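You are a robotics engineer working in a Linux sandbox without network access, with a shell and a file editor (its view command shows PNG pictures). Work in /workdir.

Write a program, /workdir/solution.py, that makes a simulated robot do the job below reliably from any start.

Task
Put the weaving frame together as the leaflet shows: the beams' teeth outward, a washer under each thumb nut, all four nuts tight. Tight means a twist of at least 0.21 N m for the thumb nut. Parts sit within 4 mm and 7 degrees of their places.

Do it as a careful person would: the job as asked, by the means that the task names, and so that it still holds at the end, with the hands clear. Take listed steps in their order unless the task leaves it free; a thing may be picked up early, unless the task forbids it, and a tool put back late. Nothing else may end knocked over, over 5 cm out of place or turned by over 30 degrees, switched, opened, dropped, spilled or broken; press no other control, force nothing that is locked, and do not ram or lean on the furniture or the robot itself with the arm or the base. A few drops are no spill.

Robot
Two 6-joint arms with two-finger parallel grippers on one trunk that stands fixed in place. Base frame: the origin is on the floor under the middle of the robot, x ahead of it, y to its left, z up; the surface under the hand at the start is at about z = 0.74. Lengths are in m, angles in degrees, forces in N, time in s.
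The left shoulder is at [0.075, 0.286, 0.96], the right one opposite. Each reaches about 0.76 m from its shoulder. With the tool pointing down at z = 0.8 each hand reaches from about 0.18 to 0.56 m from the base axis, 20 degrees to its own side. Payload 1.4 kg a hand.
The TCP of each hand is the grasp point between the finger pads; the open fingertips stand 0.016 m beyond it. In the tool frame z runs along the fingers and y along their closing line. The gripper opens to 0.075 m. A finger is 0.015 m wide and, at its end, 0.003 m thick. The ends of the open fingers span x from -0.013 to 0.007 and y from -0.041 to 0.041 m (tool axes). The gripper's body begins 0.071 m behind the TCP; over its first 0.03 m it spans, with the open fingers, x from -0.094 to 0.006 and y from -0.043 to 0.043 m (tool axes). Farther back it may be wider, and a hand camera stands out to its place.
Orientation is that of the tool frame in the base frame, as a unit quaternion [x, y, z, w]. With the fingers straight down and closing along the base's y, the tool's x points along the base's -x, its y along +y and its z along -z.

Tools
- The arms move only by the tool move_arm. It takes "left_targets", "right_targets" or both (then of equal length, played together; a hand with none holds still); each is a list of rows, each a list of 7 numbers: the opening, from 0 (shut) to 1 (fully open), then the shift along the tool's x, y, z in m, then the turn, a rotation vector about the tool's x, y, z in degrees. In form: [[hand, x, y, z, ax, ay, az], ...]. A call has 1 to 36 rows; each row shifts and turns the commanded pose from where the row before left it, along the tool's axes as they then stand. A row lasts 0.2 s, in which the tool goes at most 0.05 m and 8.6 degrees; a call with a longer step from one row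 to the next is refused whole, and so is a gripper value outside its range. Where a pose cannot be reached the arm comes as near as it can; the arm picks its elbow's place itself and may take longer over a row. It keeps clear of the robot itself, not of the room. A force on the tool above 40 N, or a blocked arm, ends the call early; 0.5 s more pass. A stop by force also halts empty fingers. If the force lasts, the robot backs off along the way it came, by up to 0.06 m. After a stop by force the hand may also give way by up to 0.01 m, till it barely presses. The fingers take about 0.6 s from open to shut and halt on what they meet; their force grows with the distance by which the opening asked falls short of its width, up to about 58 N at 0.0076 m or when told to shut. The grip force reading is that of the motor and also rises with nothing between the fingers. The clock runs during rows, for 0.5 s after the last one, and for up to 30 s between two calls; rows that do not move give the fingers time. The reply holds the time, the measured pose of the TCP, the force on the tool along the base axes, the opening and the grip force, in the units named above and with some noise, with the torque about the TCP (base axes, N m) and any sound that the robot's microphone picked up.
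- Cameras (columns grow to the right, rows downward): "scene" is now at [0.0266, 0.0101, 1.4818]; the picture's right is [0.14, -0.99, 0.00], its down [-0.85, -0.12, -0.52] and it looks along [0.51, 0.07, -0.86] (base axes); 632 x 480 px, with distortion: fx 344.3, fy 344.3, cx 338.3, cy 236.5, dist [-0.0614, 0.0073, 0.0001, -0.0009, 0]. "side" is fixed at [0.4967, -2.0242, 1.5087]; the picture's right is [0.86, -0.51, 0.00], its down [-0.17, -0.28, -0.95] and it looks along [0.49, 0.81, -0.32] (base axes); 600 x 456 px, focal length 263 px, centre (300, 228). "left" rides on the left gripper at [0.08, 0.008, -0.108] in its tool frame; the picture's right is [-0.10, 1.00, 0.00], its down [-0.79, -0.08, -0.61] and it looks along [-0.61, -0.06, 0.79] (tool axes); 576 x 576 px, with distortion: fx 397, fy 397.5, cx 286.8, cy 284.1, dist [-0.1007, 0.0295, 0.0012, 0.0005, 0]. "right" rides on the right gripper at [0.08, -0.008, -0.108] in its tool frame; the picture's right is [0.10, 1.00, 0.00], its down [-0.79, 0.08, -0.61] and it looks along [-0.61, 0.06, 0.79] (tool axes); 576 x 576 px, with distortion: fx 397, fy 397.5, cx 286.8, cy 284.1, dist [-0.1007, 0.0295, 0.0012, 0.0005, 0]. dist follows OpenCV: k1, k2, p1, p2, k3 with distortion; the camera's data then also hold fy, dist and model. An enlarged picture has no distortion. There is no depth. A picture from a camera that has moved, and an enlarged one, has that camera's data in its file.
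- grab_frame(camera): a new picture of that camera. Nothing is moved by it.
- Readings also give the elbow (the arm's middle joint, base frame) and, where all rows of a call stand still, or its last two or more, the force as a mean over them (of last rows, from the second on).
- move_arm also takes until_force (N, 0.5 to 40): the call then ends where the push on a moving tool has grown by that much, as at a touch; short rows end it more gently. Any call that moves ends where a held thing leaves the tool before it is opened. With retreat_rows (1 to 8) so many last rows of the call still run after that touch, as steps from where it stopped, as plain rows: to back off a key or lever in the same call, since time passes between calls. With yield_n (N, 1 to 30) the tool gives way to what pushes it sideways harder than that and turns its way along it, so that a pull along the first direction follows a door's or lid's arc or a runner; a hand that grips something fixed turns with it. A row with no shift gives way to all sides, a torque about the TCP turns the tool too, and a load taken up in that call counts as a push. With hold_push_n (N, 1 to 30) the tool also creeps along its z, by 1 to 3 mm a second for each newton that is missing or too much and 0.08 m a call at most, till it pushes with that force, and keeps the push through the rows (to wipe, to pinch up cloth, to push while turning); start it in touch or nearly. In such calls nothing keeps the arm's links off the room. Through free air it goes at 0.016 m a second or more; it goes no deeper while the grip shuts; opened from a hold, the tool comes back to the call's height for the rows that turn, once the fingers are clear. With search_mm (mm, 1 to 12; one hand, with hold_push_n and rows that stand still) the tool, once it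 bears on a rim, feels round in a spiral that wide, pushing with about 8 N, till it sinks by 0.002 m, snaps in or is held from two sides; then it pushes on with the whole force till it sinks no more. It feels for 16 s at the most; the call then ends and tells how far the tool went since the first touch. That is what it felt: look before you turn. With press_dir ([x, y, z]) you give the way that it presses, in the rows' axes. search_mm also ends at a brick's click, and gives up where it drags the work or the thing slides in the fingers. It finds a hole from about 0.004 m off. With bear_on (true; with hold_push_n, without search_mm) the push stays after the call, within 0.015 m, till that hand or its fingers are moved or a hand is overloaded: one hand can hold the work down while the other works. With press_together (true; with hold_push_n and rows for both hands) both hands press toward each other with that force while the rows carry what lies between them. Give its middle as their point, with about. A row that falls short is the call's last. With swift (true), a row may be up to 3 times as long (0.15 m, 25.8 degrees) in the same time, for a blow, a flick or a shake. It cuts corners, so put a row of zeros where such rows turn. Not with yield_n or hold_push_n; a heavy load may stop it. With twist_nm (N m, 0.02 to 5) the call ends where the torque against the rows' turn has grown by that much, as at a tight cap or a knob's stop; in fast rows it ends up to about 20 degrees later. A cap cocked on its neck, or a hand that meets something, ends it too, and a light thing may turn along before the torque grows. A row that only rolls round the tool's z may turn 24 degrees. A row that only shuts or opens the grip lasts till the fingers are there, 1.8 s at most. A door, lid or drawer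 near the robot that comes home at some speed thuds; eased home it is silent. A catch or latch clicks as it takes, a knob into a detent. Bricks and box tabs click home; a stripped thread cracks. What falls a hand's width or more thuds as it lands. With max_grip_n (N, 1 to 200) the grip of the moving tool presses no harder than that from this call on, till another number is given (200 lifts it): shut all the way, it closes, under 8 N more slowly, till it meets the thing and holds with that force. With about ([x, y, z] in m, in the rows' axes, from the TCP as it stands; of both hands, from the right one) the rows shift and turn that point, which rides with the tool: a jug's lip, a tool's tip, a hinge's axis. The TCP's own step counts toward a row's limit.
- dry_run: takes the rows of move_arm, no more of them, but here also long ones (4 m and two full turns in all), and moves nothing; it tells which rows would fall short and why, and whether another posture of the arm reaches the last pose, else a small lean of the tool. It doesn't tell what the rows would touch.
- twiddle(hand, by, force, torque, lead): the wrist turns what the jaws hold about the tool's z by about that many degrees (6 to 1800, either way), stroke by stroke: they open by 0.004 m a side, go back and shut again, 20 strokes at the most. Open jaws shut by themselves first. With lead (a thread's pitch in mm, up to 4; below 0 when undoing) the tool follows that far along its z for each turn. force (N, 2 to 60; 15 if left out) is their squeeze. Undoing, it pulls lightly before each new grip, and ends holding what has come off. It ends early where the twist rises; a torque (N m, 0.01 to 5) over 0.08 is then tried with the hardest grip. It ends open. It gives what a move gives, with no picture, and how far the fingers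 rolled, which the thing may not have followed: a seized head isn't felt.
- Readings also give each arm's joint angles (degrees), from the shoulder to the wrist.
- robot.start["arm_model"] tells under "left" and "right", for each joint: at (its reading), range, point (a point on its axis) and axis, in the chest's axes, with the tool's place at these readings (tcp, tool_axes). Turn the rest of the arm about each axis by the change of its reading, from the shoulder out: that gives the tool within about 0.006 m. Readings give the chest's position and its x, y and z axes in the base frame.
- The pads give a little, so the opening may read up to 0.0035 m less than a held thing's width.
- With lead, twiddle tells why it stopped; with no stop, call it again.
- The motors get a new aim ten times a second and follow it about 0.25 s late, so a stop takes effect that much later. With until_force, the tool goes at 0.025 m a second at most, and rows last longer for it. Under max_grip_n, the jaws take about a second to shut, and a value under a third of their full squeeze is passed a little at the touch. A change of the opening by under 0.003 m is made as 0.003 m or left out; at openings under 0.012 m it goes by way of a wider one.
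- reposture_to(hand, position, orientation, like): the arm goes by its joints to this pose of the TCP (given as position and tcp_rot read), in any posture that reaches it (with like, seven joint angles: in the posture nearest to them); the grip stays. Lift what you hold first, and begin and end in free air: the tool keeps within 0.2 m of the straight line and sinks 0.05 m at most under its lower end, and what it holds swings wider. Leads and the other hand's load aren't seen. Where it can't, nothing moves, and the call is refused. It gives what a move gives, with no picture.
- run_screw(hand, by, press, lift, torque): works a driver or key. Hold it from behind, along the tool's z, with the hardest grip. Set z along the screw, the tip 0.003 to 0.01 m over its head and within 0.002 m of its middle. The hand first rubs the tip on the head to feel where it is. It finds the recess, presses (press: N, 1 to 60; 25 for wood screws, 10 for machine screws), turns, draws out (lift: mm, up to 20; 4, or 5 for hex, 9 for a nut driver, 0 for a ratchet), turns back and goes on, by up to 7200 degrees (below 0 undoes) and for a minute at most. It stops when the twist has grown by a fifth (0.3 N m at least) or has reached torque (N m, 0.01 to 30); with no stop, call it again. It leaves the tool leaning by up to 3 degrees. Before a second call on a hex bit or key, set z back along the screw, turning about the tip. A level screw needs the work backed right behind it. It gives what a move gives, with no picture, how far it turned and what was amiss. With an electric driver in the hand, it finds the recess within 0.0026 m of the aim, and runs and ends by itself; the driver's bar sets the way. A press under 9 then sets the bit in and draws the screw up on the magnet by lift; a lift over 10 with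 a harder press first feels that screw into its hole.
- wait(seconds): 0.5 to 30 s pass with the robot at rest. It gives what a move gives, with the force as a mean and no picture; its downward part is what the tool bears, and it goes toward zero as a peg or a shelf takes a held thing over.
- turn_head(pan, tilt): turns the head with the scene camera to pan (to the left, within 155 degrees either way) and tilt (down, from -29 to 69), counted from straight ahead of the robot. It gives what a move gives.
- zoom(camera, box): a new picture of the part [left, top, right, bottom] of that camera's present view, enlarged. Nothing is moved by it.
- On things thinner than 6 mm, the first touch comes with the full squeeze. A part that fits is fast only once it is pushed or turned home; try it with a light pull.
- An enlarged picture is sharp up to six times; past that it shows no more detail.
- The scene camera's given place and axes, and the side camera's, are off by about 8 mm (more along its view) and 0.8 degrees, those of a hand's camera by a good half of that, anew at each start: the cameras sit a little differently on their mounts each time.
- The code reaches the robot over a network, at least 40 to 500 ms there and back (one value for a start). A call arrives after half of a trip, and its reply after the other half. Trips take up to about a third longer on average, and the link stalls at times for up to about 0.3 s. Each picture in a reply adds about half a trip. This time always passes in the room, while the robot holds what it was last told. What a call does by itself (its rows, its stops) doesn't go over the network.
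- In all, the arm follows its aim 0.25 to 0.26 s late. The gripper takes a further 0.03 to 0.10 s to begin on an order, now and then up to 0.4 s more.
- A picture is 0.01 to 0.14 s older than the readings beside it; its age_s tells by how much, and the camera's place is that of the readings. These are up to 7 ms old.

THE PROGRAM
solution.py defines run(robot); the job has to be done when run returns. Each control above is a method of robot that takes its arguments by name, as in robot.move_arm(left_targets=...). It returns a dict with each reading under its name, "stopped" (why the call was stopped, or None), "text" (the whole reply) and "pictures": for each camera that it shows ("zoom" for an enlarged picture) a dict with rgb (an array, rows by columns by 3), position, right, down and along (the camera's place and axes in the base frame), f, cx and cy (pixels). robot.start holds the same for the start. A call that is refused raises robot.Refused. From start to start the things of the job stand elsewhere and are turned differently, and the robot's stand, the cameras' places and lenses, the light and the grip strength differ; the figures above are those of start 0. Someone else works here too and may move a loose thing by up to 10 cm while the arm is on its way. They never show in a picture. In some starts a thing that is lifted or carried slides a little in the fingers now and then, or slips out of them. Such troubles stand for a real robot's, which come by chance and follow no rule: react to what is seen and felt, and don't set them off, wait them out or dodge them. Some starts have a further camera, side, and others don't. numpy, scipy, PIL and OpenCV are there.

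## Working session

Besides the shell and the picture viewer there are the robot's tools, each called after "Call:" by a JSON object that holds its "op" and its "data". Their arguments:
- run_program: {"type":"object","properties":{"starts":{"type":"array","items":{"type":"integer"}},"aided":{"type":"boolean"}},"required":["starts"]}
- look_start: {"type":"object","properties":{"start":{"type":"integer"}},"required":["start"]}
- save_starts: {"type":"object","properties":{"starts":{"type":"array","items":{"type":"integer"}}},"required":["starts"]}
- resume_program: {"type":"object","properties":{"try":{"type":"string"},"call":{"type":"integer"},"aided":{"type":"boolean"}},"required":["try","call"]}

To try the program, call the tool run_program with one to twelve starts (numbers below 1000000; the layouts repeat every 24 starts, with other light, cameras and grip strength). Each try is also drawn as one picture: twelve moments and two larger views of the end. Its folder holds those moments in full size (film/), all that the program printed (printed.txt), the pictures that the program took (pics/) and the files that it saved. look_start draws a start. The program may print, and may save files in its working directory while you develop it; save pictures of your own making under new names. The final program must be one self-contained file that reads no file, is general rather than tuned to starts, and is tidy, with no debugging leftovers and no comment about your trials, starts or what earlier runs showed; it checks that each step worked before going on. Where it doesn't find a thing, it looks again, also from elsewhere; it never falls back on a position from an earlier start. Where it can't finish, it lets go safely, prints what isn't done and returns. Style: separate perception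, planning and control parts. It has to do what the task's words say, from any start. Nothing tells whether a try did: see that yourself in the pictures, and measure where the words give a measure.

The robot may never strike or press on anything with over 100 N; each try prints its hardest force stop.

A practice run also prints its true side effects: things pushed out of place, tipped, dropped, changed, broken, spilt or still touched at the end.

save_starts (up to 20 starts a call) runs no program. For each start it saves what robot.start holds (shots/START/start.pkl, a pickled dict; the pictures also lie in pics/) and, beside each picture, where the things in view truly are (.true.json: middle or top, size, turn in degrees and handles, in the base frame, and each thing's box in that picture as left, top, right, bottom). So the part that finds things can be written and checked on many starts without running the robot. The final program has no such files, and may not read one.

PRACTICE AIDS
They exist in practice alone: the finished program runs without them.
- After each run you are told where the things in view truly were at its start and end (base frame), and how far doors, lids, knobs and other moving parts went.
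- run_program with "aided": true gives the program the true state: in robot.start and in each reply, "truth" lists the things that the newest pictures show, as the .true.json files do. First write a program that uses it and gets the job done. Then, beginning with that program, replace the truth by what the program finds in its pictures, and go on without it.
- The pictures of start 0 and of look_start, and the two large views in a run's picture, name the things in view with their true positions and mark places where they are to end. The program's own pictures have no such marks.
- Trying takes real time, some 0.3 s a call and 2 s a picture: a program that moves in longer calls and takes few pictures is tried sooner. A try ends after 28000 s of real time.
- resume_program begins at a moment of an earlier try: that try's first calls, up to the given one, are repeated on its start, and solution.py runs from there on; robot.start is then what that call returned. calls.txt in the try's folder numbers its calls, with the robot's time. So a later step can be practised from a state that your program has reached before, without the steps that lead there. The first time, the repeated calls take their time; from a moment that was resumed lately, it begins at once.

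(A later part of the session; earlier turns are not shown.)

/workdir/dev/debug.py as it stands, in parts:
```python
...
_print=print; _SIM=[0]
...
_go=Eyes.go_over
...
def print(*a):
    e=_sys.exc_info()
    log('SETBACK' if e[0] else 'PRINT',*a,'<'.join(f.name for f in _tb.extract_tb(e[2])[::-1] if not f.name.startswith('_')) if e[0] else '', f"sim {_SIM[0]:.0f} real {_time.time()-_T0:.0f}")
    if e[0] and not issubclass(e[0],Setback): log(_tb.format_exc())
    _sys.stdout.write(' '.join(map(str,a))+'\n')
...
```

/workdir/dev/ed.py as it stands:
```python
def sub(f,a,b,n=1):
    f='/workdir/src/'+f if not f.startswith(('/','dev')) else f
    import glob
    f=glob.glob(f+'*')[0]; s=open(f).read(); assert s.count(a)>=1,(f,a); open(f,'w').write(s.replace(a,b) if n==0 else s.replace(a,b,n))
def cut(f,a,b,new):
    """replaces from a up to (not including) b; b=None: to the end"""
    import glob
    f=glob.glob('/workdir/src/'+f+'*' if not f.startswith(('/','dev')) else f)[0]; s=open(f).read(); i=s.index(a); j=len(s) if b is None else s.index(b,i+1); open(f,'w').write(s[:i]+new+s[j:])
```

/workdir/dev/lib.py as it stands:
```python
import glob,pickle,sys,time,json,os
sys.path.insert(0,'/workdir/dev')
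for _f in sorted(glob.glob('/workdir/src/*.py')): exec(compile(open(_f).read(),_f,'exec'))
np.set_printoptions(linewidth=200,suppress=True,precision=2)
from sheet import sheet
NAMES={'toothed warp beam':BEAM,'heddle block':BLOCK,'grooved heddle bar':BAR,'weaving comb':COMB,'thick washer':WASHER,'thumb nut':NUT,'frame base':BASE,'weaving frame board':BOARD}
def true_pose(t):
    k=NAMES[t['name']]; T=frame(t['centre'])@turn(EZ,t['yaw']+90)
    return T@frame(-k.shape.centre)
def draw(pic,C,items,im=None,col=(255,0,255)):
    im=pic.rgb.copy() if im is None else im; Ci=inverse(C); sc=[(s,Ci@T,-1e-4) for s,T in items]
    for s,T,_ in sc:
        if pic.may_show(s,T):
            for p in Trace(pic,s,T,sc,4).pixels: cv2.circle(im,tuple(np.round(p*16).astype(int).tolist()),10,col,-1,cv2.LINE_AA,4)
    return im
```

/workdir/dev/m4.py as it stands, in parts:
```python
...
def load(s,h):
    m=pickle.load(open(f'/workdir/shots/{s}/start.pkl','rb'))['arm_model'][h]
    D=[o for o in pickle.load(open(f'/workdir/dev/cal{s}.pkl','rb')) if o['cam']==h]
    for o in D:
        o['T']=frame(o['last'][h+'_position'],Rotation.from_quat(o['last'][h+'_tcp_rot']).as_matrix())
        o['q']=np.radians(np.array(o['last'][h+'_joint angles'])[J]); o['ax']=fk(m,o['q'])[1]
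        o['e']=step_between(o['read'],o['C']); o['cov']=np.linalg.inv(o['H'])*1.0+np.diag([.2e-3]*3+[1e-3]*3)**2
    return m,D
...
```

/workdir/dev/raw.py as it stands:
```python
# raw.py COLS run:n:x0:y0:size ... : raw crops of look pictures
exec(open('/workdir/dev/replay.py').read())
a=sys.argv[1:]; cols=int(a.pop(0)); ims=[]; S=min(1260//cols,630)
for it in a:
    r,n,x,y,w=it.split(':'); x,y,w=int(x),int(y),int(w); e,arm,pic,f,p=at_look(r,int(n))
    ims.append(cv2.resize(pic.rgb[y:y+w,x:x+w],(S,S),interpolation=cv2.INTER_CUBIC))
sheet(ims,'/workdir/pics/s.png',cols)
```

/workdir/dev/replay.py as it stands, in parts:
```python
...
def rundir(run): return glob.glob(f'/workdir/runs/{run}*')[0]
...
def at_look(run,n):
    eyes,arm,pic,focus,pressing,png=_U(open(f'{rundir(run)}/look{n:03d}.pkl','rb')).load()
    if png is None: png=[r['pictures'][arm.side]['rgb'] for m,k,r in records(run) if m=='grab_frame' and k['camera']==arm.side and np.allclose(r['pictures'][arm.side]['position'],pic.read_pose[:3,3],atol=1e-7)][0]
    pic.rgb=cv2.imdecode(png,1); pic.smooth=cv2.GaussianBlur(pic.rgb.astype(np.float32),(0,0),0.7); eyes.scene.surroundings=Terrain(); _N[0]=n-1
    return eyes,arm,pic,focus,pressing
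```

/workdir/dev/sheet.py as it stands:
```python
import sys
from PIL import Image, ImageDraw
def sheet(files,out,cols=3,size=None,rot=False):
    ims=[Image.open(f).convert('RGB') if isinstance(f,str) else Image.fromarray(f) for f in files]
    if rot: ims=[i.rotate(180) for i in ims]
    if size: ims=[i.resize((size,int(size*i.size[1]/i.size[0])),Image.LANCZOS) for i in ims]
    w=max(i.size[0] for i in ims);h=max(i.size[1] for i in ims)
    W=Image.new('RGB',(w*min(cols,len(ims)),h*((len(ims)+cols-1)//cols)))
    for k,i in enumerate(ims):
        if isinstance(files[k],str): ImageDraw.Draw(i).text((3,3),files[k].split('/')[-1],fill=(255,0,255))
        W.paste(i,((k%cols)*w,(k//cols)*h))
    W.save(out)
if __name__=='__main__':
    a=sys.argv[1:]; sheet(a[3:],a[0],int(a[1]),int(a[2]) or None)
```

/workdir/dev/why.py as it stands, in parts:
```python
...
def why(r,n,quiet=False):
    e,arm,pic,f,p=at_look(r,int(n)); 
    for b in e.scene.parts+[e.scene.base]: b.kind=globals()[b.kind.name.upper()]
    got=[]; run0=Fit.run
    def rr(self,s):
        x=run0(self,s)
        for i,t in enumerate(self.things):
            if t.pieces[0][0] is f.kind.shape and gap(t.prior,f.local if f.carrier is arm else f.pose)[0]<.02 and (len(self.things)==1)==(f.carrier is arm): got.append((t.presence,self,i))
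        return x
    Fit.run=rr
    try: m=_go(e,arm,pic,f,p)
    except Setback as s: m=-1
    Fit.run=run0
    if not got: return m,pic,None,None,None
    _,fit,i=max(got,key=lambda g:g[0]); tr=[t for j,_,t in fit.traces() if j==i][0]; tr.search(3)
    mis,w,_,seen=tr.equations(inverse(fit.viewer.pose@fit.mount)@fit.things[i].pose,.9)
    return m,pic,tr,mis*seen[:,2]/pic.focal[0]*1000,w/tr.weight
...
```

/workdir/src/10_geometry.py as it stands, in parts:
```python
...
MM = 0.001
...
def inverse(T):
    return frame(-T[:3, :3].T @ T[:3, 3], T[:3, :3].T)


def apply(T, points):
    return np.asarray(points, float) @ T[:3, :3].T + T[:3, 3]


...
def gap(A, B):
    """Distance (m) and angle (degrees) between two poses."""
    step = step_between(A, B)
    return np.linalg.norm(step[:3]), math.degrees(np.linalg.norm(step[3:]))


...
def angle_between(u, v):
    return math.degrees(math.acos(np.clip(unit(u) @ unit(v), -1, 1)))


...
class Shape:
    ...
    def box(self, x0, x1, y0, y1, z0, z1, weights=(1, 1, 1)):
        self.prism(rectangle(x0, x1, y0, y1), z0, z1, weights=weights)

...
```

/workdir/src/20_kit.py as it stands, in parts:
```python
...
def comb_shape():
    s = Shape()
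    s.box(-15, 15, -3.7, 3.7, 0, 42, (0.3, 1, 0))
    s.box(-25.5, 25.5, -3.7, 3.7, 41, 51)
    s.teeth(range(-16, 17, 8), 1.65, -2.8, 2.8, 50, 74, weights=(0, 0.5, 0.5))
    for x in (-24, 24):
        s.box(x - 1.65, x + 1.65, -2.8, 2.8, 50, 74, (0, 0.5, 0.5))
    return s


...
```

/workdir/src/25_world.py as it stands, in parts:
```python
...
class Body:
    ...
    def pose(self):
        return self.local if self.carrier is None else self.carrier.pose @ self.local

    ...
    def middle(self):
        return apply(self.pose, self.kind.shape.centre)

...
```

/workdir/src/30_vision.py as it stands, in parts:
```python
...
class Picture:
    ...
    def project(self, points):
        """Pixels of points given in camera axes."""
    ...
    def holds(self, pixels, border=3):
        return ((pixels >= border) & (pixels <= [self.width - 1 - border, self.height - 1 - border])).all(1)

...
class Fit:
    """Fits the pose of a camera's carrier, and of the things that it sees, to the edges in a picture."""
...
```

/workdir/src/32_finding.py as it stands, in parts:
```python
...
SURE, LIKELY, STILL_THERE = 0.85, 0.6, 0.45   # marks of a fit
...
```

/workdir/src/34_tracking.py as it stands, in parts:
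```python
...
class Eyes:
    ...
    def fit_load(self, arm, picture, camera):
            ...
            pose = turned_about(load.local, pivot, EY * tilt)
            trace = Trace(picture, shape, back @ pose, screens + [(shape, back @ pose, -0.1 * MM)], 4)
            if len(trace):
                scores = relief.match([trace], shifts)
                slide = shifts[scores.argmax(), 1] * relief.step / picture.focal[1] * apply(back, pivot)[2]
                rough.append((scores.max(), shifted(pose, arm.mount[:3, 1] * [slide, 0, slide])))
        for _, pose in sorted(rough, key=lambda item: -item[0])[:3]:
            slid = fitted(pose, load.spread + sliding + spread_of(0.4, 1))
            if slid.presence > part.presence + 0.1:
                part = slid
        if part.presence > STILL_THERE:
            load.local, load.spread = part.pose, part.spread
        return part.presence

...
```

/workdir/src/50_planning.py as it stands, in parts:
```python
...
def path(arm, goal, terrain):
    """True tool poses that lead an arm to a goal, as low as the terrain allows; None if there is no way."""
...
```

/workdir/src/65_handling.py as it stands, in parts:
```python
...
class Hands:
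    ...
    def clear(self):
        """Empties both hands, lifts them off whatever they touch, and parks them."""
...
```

View /workdir/pics/s.png

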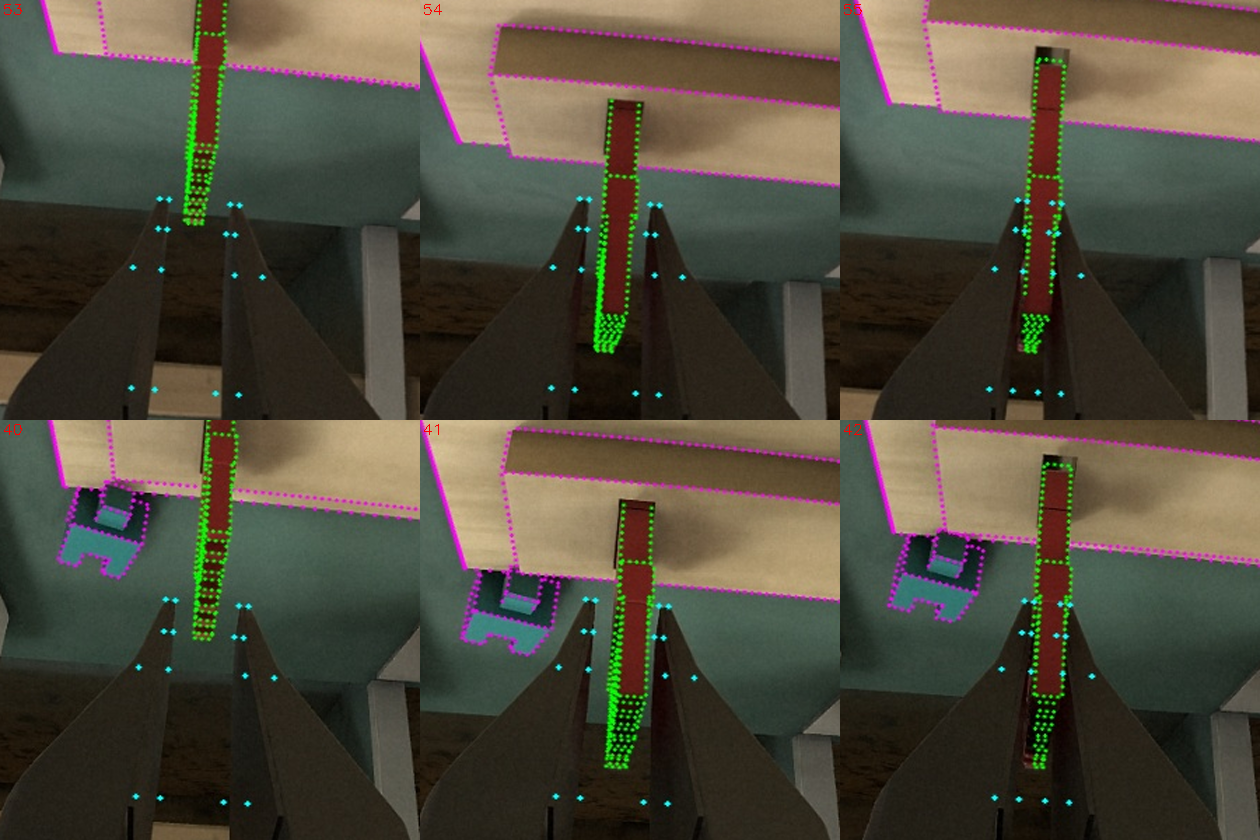

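```bash
cd /workdir && cat > dev/slid.py <<'E'
# slid.py RUN... : for each look with a load, the unslid and slid fits
exec(open('/workdir/dev/replay.py').read())
got=[]; run0=Fit.run
def rr(self,s):
    x=run0(self,s)
    if len(self.things)==1: got.append(self.things[0])
    return x
Fit.run=rr
for r in sys.argv[1:]:
    r,_,ns=r.partition(':')
    for f in sorted(glob.glob(rundir(r)+'/look*.pkl')):
        n=int(f[-7:-4])
        if ns and str(n) not in ns.split(','): continue
        e,arm,pic,fo,p=at_look(r,n)
        if arm.load is None: continue
        l0=arm.load.local; got.clear()
        try: m=_go(e,arm,pic,fo,p)
        except Setback: continue
        piv=inverse(l0)@np.r_[0,0,.012,1]
        def d(t): return '%.2f/%.0f(%.1f,%.0f)'%(t.presence,t.count,np.linalg.norm((t.pose@piv)[:3]-(0,0,.012))*1000,gap(l0,t.pose)[1])
        if ns or max(t.presence for t in got)>got[0].presence+.06 or got[0].presence<.62 or gap(l0,arm.load.local)[0]>.0012: _print(r,n,arm.load.kind.name,'P'*p,*map(d,got),'->','%.1f/%.0f'%(gap(l0,arm.load.local)[0]*1000,gap(l0,arm.load.local)[1]))
E
ls runs/02[0-7]*/look001.pkl; python3 dev/slid.py 029_start0 029_start1 029_start3 029_start7 028_start0 028_start1 028_start3 028_start7 2>&1 | tail -40
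```

```text
029_start0 18 block P 0.61/177(0.1,0) 0.60/180(0.2,0) 0.62/178(0.2,0) 0.63/164(1.8,9) -> 0.1/0
029_start0 24 block  0.69/144(0.7,1) 0.73/119(0.5,1) 0.79/136(4.2,12) 0.56/139(4.1,11) -> 9.3/12
029_start0 25 block  0.76/140(0.5,1) 0.74/138(1.8,2) 0.79/119(1.7,4) 0.87/145(3.9,10) -> 8.2/10
029_start0 26 block  0.80/137(0.3,0) 0.73/138(1.2,1) 0.79/118(1.2,3) 0.86/146(3.9,10) -> 0.4/0
029_start0 32 block  0.83/154(0.2,0) 0.92/152(0.6,0) 0.93/151(0.6,0) 0.56/157(0.9,13) -> 0.5/0
029_start1 14 block  0.51/188(1.7,2) 0.76/189(2.7,2) 0.76/188(2.7,2) 0.77/188(2.7,2) -> 3.1/2
029_start1 15 block  0.57/189(0.3,1) 0.66/189(0.6,2) 0.65/189(0.6,2) 0.68/188(0.6,2) -> 0.8/2
029_start1 55 comb  0.45/166(0.2,0) 0.56/123(1.2,13) 0.52/124(1.3,10) 0.53/122(1.0,12) -> 9.7/13
029_start3 14 block  0.69/156(0.3,1) 0.82/155(0.9,1) 0.84/154(0.9,1) 0.82/155(0.9,1) -> 1.0/1
029_start3 48 block  0.86/215(0.4,1) 0.94/210(0.8,1) 0.90/214(0.9,1) 0.93/211(0.8,1) -> 0.3/1
029_start3 60 bar  0.74/155(0.2,0) 0.95/153(1.0,1) 0.95/156(1.0,1) 0.74/160(0.4,2) -> 1.0/1
029_start7 15 block  0.68/148(1.8,1) 0.81/111(1.7,0) 0.82/109(1.7,0) 0.62/138(5.1,11) -> 1.7/0
029_start7 42 comb  0.42/179(0.1,0) 0.60/148(2.2,17) 0.43/188(2.0,3) 0.41/182(1.1,2) -> 13.2/17ls: cannot access 'runs/02[0-7]*/look001.pkl': No such file or directory
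```

```bash
cd /workdir && python3 dev/raw.py 3 029_start1:55:200:100:280 029_start7:42:200:100:280 029_start7:41:200:100:280 && cp pics/s.png pics/a.png; grep -n "comb" runs/029_start*/log.txt | cut -c1-200 | grep -v SURVEY
```

```text
runs/029_start0/log.txt:66:[155] MOVE right comb from [ 601.6 -300.6  789. ] cost 6.2 lean 48 w 0.0074 to 0 t=298
runs/029_start0/log.txt:70:[161] SETBACK Looking again: the comb has gone from under the hand. take<carry<fill<work sim 286 real 323
runs/029_start0/log.txt:72:[171] MOVE right comb from [ 601.6 -300.6  789. ] cost 8.2 lean 48 w 0.0074 to 0 t=334
runs/029_start0/log.txt:75:[175] SETBACK Looking again: the comb has gone from under the hand. take<carry<fill<work sim 305 real 342
runs/029_start0/log.txt:77:[185] MOVE right comb from [ 601.6 -300.6  789. ] cost 9.0 lean 28 w 0.0074 to (array([374.5,  -6.5, 749. ]), 149, 0) t=354
runs/029_start0/log.txt:81:[190] SETBACK Looking again: the comb has gone from under the hand. take<carry<fill<work sim 331 real 372
runs/029_start0/log.txt:82:[191] PRINT Not done: a comb is not in its place.  sim 339 real 377
runs/029_start1/log.txt:93:[213] MOVE right comb from [ 622.2 -175.6  789. ] cost 4.8 lean 35 w 0.0074 to (array([397. , -78.5, 749. ]), 150, 0) t=477
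runs/029_start1/log.txt:98:[222] SETBACK Looking again: the comb is not in the fingers as it was. check_load<take<carry<fill<work sim 450 real 492
runs/029_start1/log.txt:99:[228] PRINT Not done: a block is not in its place; a bar is not in its place; a comb is not in its place.  sim 471 real 512
runs/029_start3/log.txt:93:[213] MOVE right comb from [ 621.4 -234.7  788.9] cost 9.0 lean 28 w 0.0074 to (array([386.5,  23.5, 749. ]), 150, 0) t=429
runs/029_start3/log.txt:97:[219] SETBACK Looking again: the comb has gone from under the hand. take<carry<fill<work sim 401 real 451
runs/029_start3/log.txt:99:[235] MOVE right comb from [ 621.4 -234.7  788.9] cost 10.9 lean 42 w 0.0074 to (array([386.5,  23.5, 749. ]), 150, 0) t=483
runs/029_start3/log.txt:103:[240] SETBACK Looking again: the comb has gone from under the hand. take<carry<fill<work sim 445 real 506
runs/029_start3/log.txt:105:[256] MOVE right comb from [ 621.4 -234.7  788.9] cost 11.0 lean 28 w 0.0074 to (array([386.5,  23.5, 749. ]), 150, 0) t=540
runs/029_start3/log.txt:109:[261] SETBACK Looking again: the comb has gone from under the hand. take<carry<fill<work sim 488 real 563
runs/029_start3/log.txt:110:[263] PRINT Not done: a comb is not in its place.  sim 498 real 568
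runs/029_start7/log.txt:51:[143] MOVE right comb from [ 623.1 -251.8  789. ] cost 4.4 lean 28 w 0.0074 to (array([ 437.5, -167. ,  749. ]), 90, 0) t=333
runs/029_start7/log.txt:56:[153] SETBACK Looking again: the comb is not in the fingers as it was. check_load<take<carry<fill<work sim 300 real 356
runs/029_start7/log.txt:103:[260] MOVE right comb from [ 492.1 -226.7  786. ] cost 6.5 lean 0 w 0.0074 to (array([394., -44., 749.]), 120, 0) t=587
runs/029_start7/log.txt:106:[266] SETBACK Looking again: the comb has gone from under the hand. take<carry<fill<work sim 515 real 602
runs/029_start7/log.txt:107:[267] PRINT Not done: a comb is not in its place.  sim 522 real 606
```

View /workdir/pics/a.png

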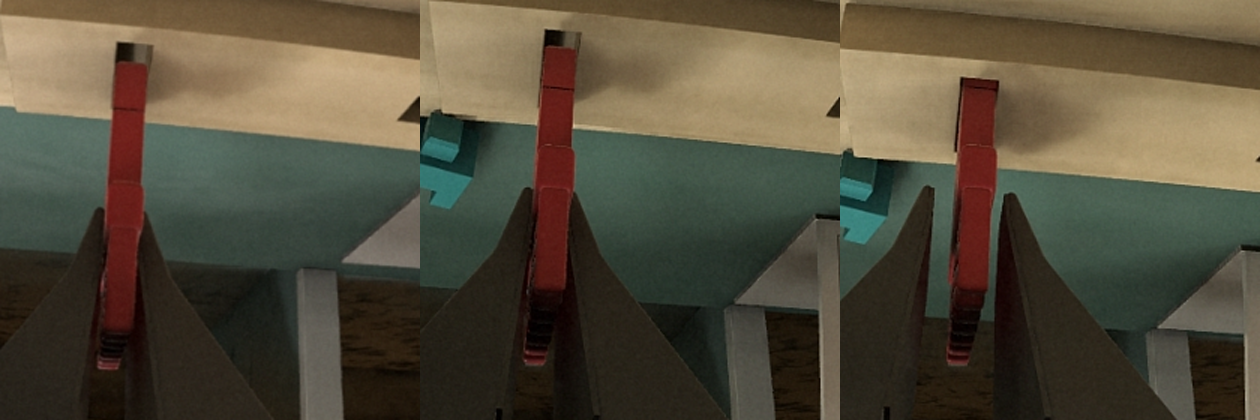

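```bash
cd /workdir && python3 - <<'E'
import sys; sys.path.insert(0,'/workdir/dev')
from ed import *
sub('34',"""            if slid.presence > part.presence + 0.1:
                part = slid
        if part.presence""","""            margin = 0.1 + 0.015 * gap(part.pose, slid.pose)[1]
            if slid.presence > max(part.presence + margin, LIKELY):
                part = slid
        if part.presence""")
E
sed -i 's/_,fit,i=max(got,key=lambda g:g\[0\])/_,fit,i=got[0] if f.carrier is arm else max(got,key=lambda g:g[0])/' dev/why.py; python3 dev/why.py 3 029_start1:55:200:100:280 029_start7:42:200:100:280 029_start7:41:200:100:280
```

```text
029_start1:55:200:100:280 0.45 outline misfit -0.14 mm 280 169 223
029_start7:42:200:100:280 0.42 outline misfit -0.09 mm 298 181 235
029_start7:41:200:100:280 0.63 outline misfit -0.08 mm 335 186 167
```

View /workdir/pics/s.png

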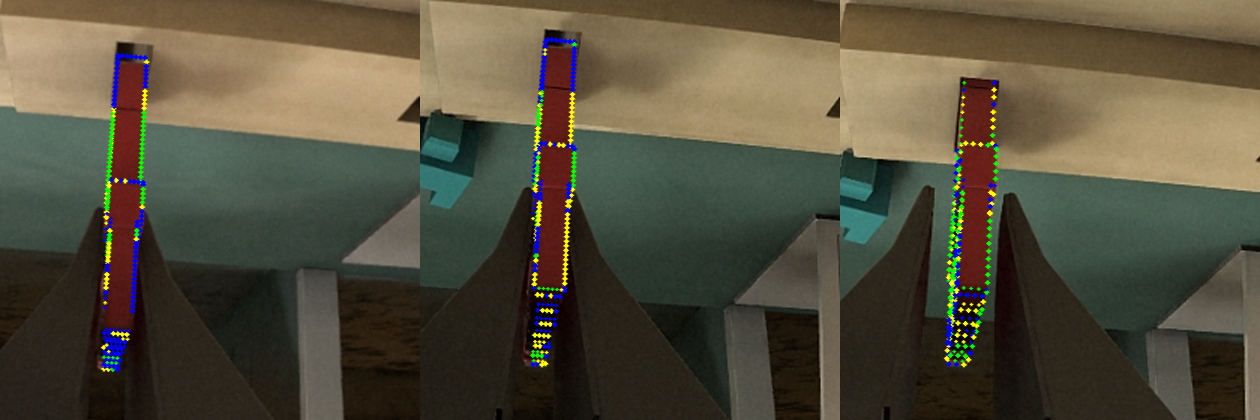

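```bash
cd /workdir && sed -n 100,107p runs/029_start7/log.txt | cut -c1-400; ls runs/029_start7/look*.jpg | tail -3; cat > /tmp/v.py <<'E'
exec(open('/workdir/dev/replay.py').read())
ims=[]
for n in range(43,90):
    try: e,arm,pic,f,p=at_look('029_start7',n)
    except Exception: continue
    c=[b for b in e.scene.parts if b.kind.name=='comb'][0]
    C=arm.pose@arm.mount; q=apply(inverse(C),c.middle[None]); px=pic.project(q)
    if q[0,2]>0 and pic.holds(px,20)[0]: _print(n,px.round(),q[0,2].round(3),round(angle_between(c.pose[:3,1],c.middle-C[:3,3])))
E
python3 /tmp/v.py
```

```text
[255] l80 0.60/586 b0.8/464 t 1.3/0.2 m 0.86 d 0.0/0.0 P [-0.4  0.8 10.3] 0.4
[257] l81 0.58/640 b0.8/524 t 1.2/0.0 m 0.75 d 0.0/0.1 P [-0.3  0.7  2. ] 0.3
[260] l82 0.58/739 b0.8/494 t 0.9/0.0 m 0.73 d 0.7/0.9
[260] MOVE right comb from [ 492.1 -226.7  786. ] cost 6.5 lean 0 w 0.0074 to (array([394., -44., 749.]), 120, 0) t=587
[264] r83 0.60/745 b0.1/2 t 2.7/0.3 m 0.68 d 0.3/0.1
[266] r84 0.56/722 b0.0/0 t 0.6/0.0 m 0.49 d 0.0/0.0
[266] SETBACK Looking again: the comb has gone from under the hand. take<carry<fill<work sim 515 real 602
[267] PRINT Not done: a comb is not in its place.  sim 522 real 606
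runs/029_start7/look082.jpg
runs/029_start7/look083.jpg
runs/029_start7/look084.jpg
50 [[127. 182.]] 0.193 114
83 [[284. 168.]] 0.204 89
84 [[284. 191.]] 0.185 88
```

```bash
cd /workdir && python3 dev/raw.py 2 029_start7:50:20:60:220  029_start7:83:170:60:220 && cp pics/s.png pics/a.png; python3 dev/why.py 2 029_start7:84:170:80:220  029_start7:83:170:60:220; python3 -c "
import cv2,numpy as np
cv2.imwrite('pics/s.png',np.vstack([cv2.imread('pics/a.png'),cv2.imread('pics/s.png')]))"
```

```text
029_start7:84:170:80:220 0.78 outline misfit -0.09 mm 234 142 130
029_start7:83:170:60:220 0.84 outline misfit -0.15 mm 216 136 126
```

View /workdir/pics/s.png

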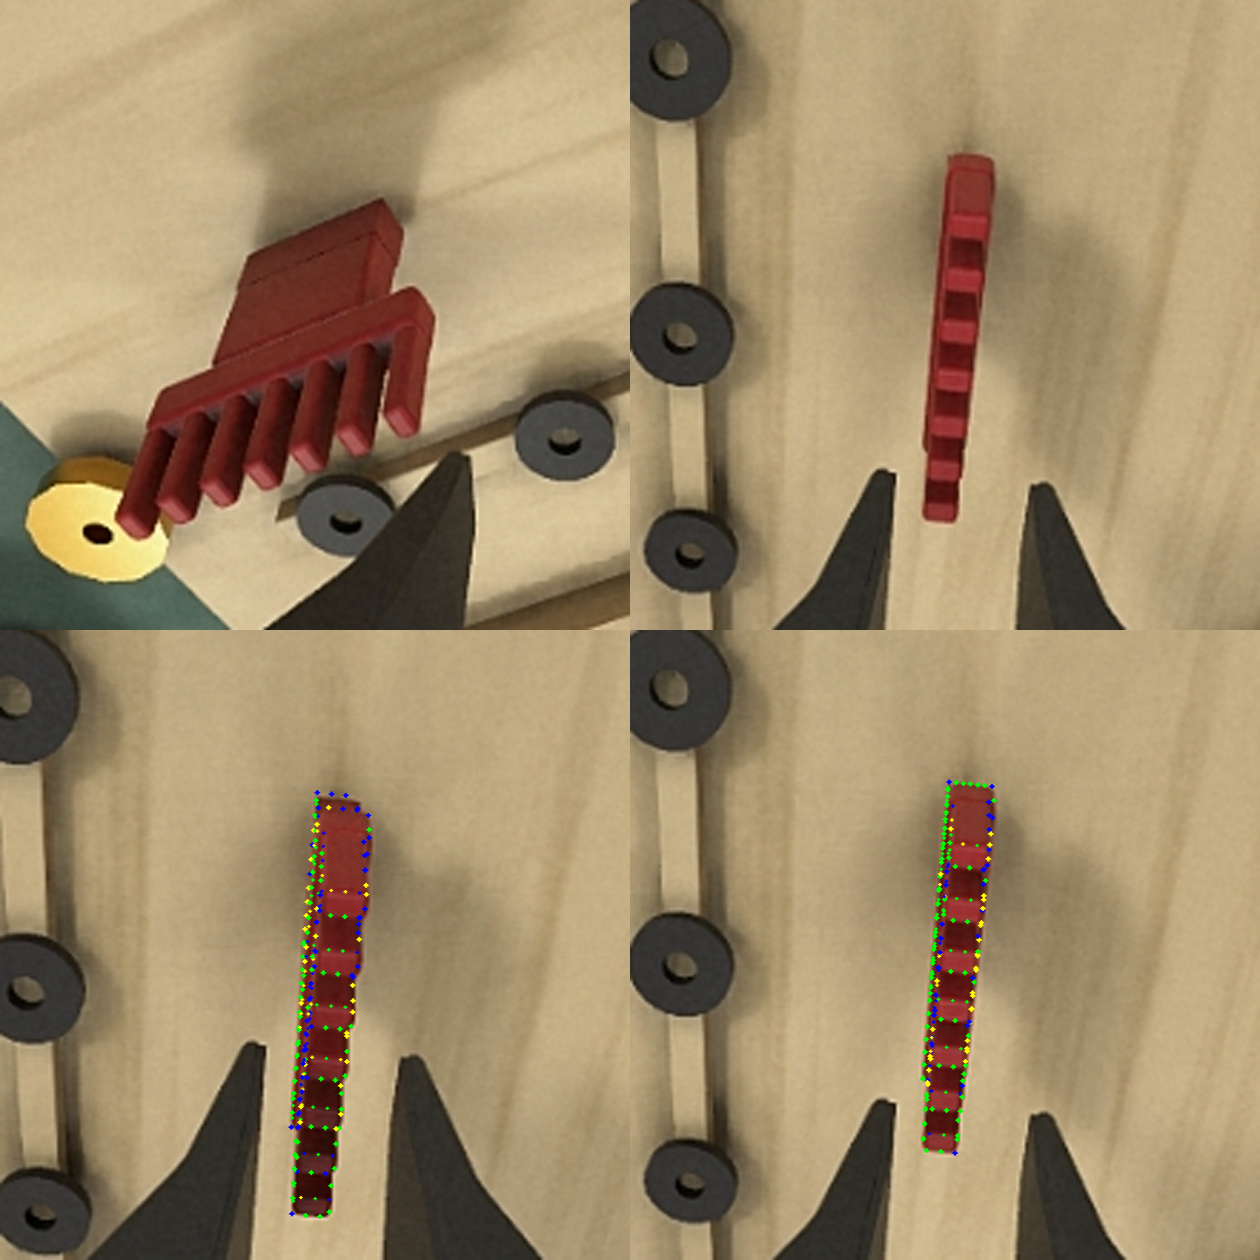

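```bash
cd /workdir && cat > /tmp/v.py <<'E'
exec(open('/workdir/dev/replay.py').read())
ims=[]
for r,n,x,y,w in (('029_start7',50,85,115,90),('029_start7',84,250,125,90),('029_start1',55,240,120,90),('029_start7',42,245,110,90)):
    e,arm,pic,f,p=at_look(r,n)
    c=[b for b in e.scene.parts if b.kind.name=='comb'][0]
    _go(e,arm,pic,c,p)
    C=arm.pose@arm.mount; T=inverse(C)@c.pose
    S=630; im=cv2.resize(pic.rgb[y:y+w,x:x+w],(S,S),interpolation=cv2.INTER_CUBIC); im=np.clip((im/255.)**.7*255,0,255).astype(np.uint8)
    for z in (0,2,13,15):
        for X in (-15,15):
            for Y in (-3.7,3.7):
                q=pic.project(apply(T,np.array([[X,Y,z]])*MM))[0]
                cv2.circle(im,tuple(np.round(((q-(x,y)+.5)*S/w-.5)*16).astype(int).tolist()),40,(0,255,0) if z in(0,15) else (0,255,255),-1,cv2.LINE_AA,4)
    ims.append(im); _print(r,n,c.pose[2,3],c.level,'mm/px',apply(T,[0,0,0])[2]/397*1000*w/S)
sheet(ims,'/workdir/pics/s.png',2)
E
python3 /tmp/v.py
```

```text
029_start7 50 0.74899947736494 True mm/px 0.07826567306307104
029_start7 84 0.7490008590094979 True mm/px 0.07728044977551135
029_start1 55 0.7699958920679222 True mm/px 0.059502792570103505
029_start7 42 0.7694921466420801 True mm/px 0.059200870450977654
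```

View /workdir/pics/s.png

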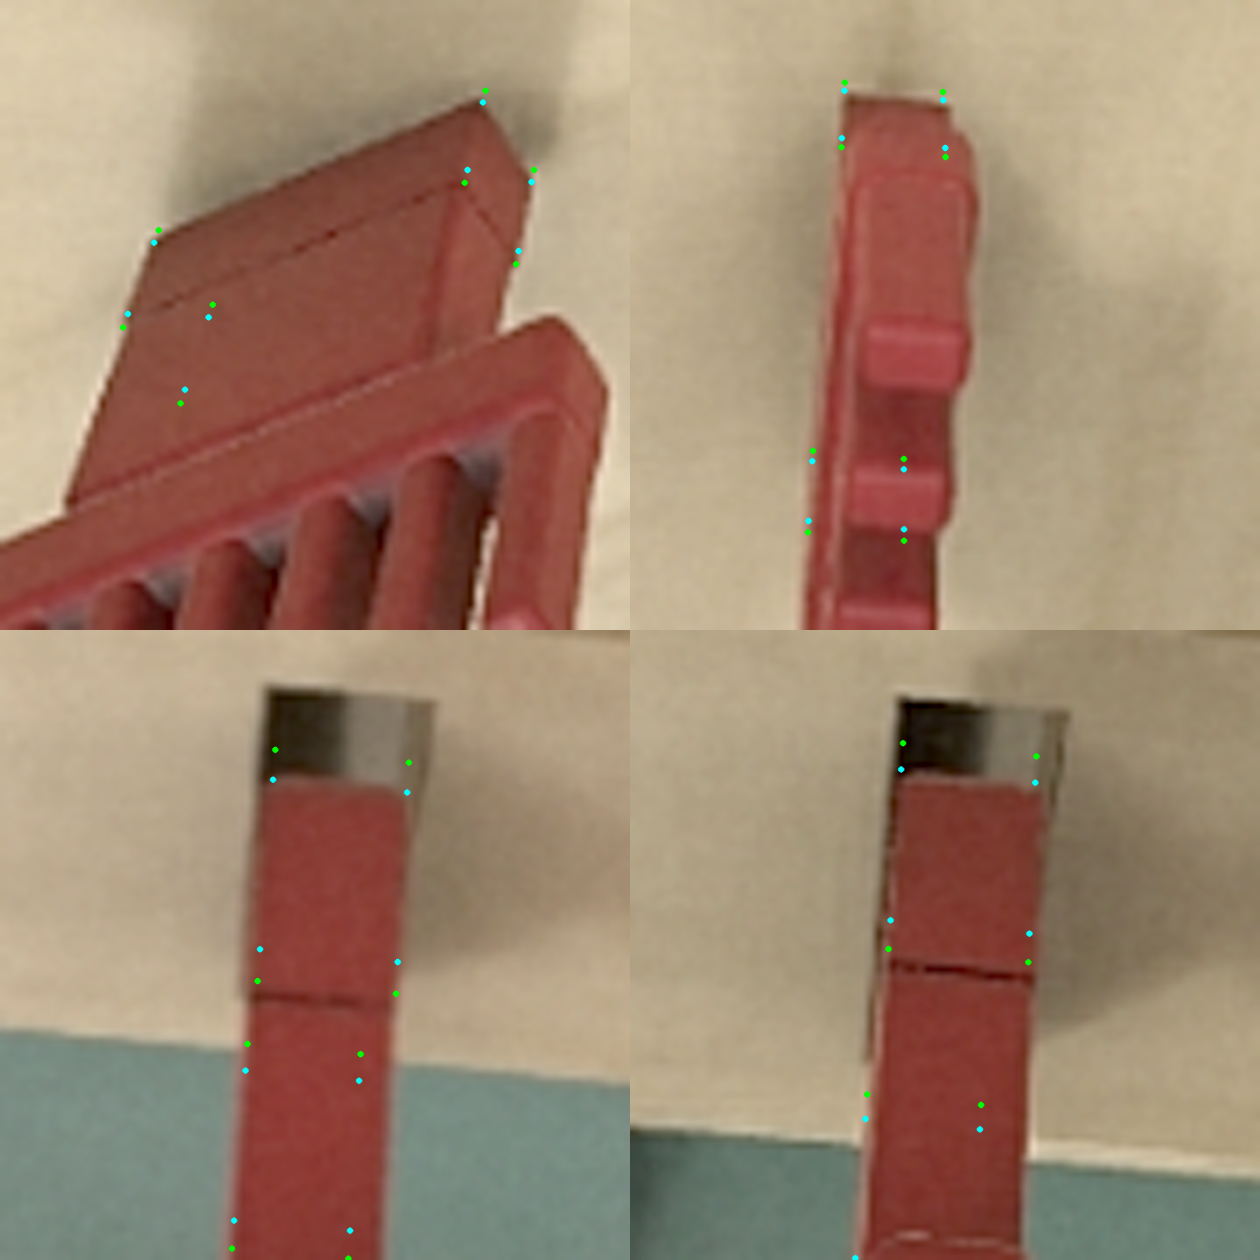

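```bash
cd /workdir && ls shots/0 shots/0/pics | head -20; python3 - <<'E'
import json,glob
for s in (0,1,3):
  for f in glob.glob(f'/workdir/shots/{s}/**/*scene*.true.json',recursive=True)[:1]:
    d=json.load(open(f))
    for t in (d if isinstance(d,list) else d.get('things',d)):
        if any(w in str(t) for w in('comb','base','block')): print(s,{k:v for k,v in t.items() if k!='box'})
E
ls runs/029_start7 | grep -v -E "^look|^snap"; cat start0/pics/000_scene.json | head -50
```

```text
shots/0:
pics
start.pkl

shots/0/pics:
000_left.json
000_left.png
000_left.true.json
000_right.json
000_right.png
000_right.true.json
000_scene.json
000_scene.png
000_scene.true.json
000_side.json
000_side.png
000_side.true.json
0 {'name': 'heddle block', 'centre': [0.571, -0.125, 0.768], 'size': [0.03, 0.02, 0.046], 'yaw': 12.0, 'tilt': 55, 'foot_top_z': [0.742, 0.793]}
0 {'name': 'heddle block', 'centre': [0.408, -0.283, 0.772], 'size': [0.03, 0.02, 0.046], 'yaw': -116.0, 'tilt': 0, 'foot_top_z': [0.749, 0.795]}
0 {'name': 'weaving comb', 'centre': [0.62, -0.29, 0.789], 'size': [0.008, 0.052, 0.074], 'yaw': -90.0, 'tilt': 0, 'foot_top_z': [0.752, 0.826]}
0 {'name': 'frame base', 'centre': [0.52, 0.07, 0.776], 'size': [0.26, 0.176, 0.054], 'yaw': -90.0, 'tilt': 0, 'foot_top_z': [0.749, 0.803]}
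1 {'name': 'heddle block', 'centre': [0.649, -0.269, 0.753], 'size': [0.03, 0.02, 0.046], 'yaw': 146.0, 'tilt': 97, 'foot_top_z': [0.74, 0.765]}
1 {'name': 'heddle block', 'centre': [0.392, -0.155, 0.772], 'size': [0.03, 0.02, 0.046], 'yaw': -151.0, 'tilt': 0, 'foot_top_z': [0.749, 0.795]}
1 {'name': 'weaving comb', 'centre': [0.62, -0.19, 0.789], 'size': [0.008, 0.052, 0.074], 'yaw': -90.0, 'tilt': 0, 'foot_top_z': [0.752, 0.826]}
1 {'name': 'frame base', 'centre': [0.52, 0.17, 0.776], 'size': [0.26, 0.176, 0.054], 'yaw': -90.0, 'tilt': 0, 'foot_top_z': [0.749, 0.803]}
3 {'name': 'heddle block', 'centre': [0.571, -0.324, 0.75], 'size': [0.03, 0.02, 0.046], 'yaw': 126.0, 'tilt': 90, 'foot_top_z': [0.74, 0.76]}
3 {'name': 'heddle block', 'centre': [0.538, -0.288, 0.772], 'size': [0.03, 0.02, 0.046], 'yaw': -70.0, 'tilt': 0, 'foot_top_z': [0.749, 0.795]}
3 {'name': 'weaving comb', 'centre': [0.62, -0.24, 0.789], 'size': [0.008, 0.052, 0.074], 'yaw': -90.0, 'tilt': 0, 'foot_top_z': [0.752, 0.826]}
3 {'name': 'frame base', 'centre': [0.52, 0.12, 0.776], 'size': [0.26, 0.176, 0.054], 'yaw': -90.0, 'tilt': 0, 'foot_top_z': [0.749, 0.803]}
calls.txt
film
film.png
log.txt
pics
printed.txt
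record.pkl
solution.py
terrain.png
{"position": [0.0266, 0.0101, 1.4818], "right": [0.1375, -0.9905, 0.0], "down": [-0.8486, -0.1178, -0.5157], "along": [0.5108, 0.0709, -0.8568], "f": 344.3, "cx": 338.3, "cy": 236.5, "fy": 344.3, "dist": [-0.0614, 0.0073, 0.0001, -0.0009, 0], "model": "radial", "age_s": 0.031}
```

```bash
cd /workdir && python3 - <<'E'
import sys; sys.path.insert(0,'/workdir/dev')
from ed import *
sub('20',"""    s.box(-15, 15, -3.7, 3.7, 0, 42, (0.3, 1, 0))
    s.box(-25.5, 25.5, -3.7, 3.7, 41, 51)
""","""    s.box(-13, 13, -2, 2, 0, 2, (0, 0, 0))
    s.box(-15, 15, -3.8, 3.8, 1.8, 42, (1, 1, 0))
    s.box(-25.5, 25.5, -3.8, 3.8, 41, 51)
""")
E
cat dev/lib.py dev/fake.py; cat > dev/reshape.py <<'E'
E
python3 dev/slid.py 029_start1:55 029_start7:42; (time python3 dev/t7.py 7) 2>&1 | tail -5
```

```text
import glob,pickle,sys,time,json,os
sys.path.insert(0,'/workdir/dev')
for _f in sorted(glob.glob('/workdir/src/*.py')): exec(compile(open(_f).read(),_f,'exec'))
np.set_printoptions(linewidth=200,suppress=True,precision=2)
from sheet import sheet
NAMES={'toothed warp beam':BEAM,'heddle block':BLOCK,'grooved heddle bar':BAR,'weaving comb':COMB,'thick washer':WASHER,'thumb nut':NUT,'frame base':BASE,'weaving frame board':BOARD}
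def true_pose(t):
    k=NAMES[t['name']]; T=frame(t['centre'])@turn(EZ,t['yaw']+90)
    return T@frame(-k.shape.centre)
def draw(pic,C,items,im=None,col=(255,0,255)):
    im=pic.rgb.copy() if im is None else im; Ci=inverse(C); sc=[(s,Ci@T,-1e-4) for s,T in items]
    for s,T,_ in sc:
        if pic.may_show(s,T):
            for p in Trace(pic,s,T,sc,4).pixels: cv2.circle(im,tuple(np.round(p*16).astype(int).tolist()),10,col,-1,cv2.LINE_AA,4)
    return im
# a kinematic stand-in for the robot; looks change nothing. For checking plans, paths and program flow offline.
REPLAY=True
import os; os.makedirs('/tmp/fk',exist_ok=True); os.chdir('/tmp/fk')
exec(open('/workdir/dev/t5.py').read().split("if __name__")[0])
class Fake:
    class Refused(Exception): pass
    def __init__(s):
        s.start=pickle.load(open('/workdir/shots/0/start.pkl','rb')); s.T={x:frame(s.start[x+'_position'],Rotation.from_quat(s.start[x+'_tcp_rot']).as_matrix()) for x in('left','right')}
        s.open={'left':.075,'right':.075}; s.width=0; s.t=0; s.n=0; s.left=6*360; s.link={x:Linkage(s.start['arm_model'][x],np.array(s.start['chest position'],float)) for x in s.T}; s.warn=set()
    def reply(s,stopped=None):
        s.t+=.65; s.n+=1; r={'stopped':stopped,'time_s':s.t,'text':'','pictures':{}}
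        for x in s.T: r.update({x+'_position':s.T[x][:3,3],x+'_tcp_rot':Rotation.from_matrix(s.T[x][:3,:3]).as_quat(),x+'_opening':s.open[x],x+'_contact_force':[0,0,0],x+'_wrist_torque':[0,0,min(max(-s.left*.02,.04),.8)]})
        return r
    def move_arm(s,left_targets=None,right_targets=None,swift=False,twist_nm=None,**k):
        x='left' if left_targets else 'right'; rows=left_targets or right_targets; assert 0<len(rows)<=36
        for g,*r in rows:
            assert 0<=g<=1 and np.linalg.norm(r[:3])<=.05*(3 if swift else 1) and np.linalg.norm(r[3:])<=8.6*(3 if swift else 1),r
            s.T[x]=s.T[x]@frame(r[:3],rot(np.radians(r[3:]))); s.t+=.2; s.open[x]=max(g*.075,s.width-.002)
            if s.link[x].margin(s.T[x])[0]<-1: s.warn.add(f'limit@{s.n}')
            if s.width==.029 and g*.075<.027:
                s.left-=np.linalg.norm(r[3:])
                if twist_nm and s.left<-20: return s.reply('twist')
        return s.reply()
    def wait(s,seconds): s.t+=seconds; return s.reply()
def faked(s,sc=None):
    sc=sc or scene_of(s)[0]; r=Fake(); arms=[Arm(r,x) for x in('left','right')]; arms[0].partner,arms[1].partner=arms[::-1]
    for a in arms: a.calibration.values*=0
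    e=Eyes(r,sc); return Hands(sc,arms,e),r
def _look(self,arm,focus=None,pressing=False): self.robot.reply(); return 1.0
Eyes.look=_look
_take=Hands.take
def _take2(self,m): self.eyes.robot.width=m.width; return _take(self,m)
Hands.take=_take2
_si=Screwing.__init__
def _si2(self,h,n): h.eyes.robot.width=.029; h.eyes.robot.left=6*360; _si(self,h,n)
Screwing.__init__=_si2
029_start1 55 comb  0.59/167(0.2,0) 0.67/132(3.5,12) 0.67/128(3.2,17) 0.69/162(3.5,11) -> 0.1/0
029_start7 42 comb  0.53/182(0.1,0) 0.57/192(2.5,6) 0.61/191(1.9,7) 0.55/194(2.7,4) -> 0.2/0
7 blR42SLIDE[2 1] blR49SLIDE[2 0] beL28>0(2) beL10>s(16) beL10>s(9) beL10>1(0) waL35>0(5) waR0>s(11) waL35>1(4) waR10>3(0) waR20>s(7) waL0>2(0) nuL28>0(2) nuL42>1(4) nuR20>3(1) nuR48>2(7) Tl90 Tl120 Tr120 Tr60 coR28>s(4) blR38>s(28) blL45>s(14) blL35>0(3) SETBACK no block can be taken to its place sim 1052s cpu 32s

real	0m32.917s
user	0m40.286s
sys	0m0.610s
```

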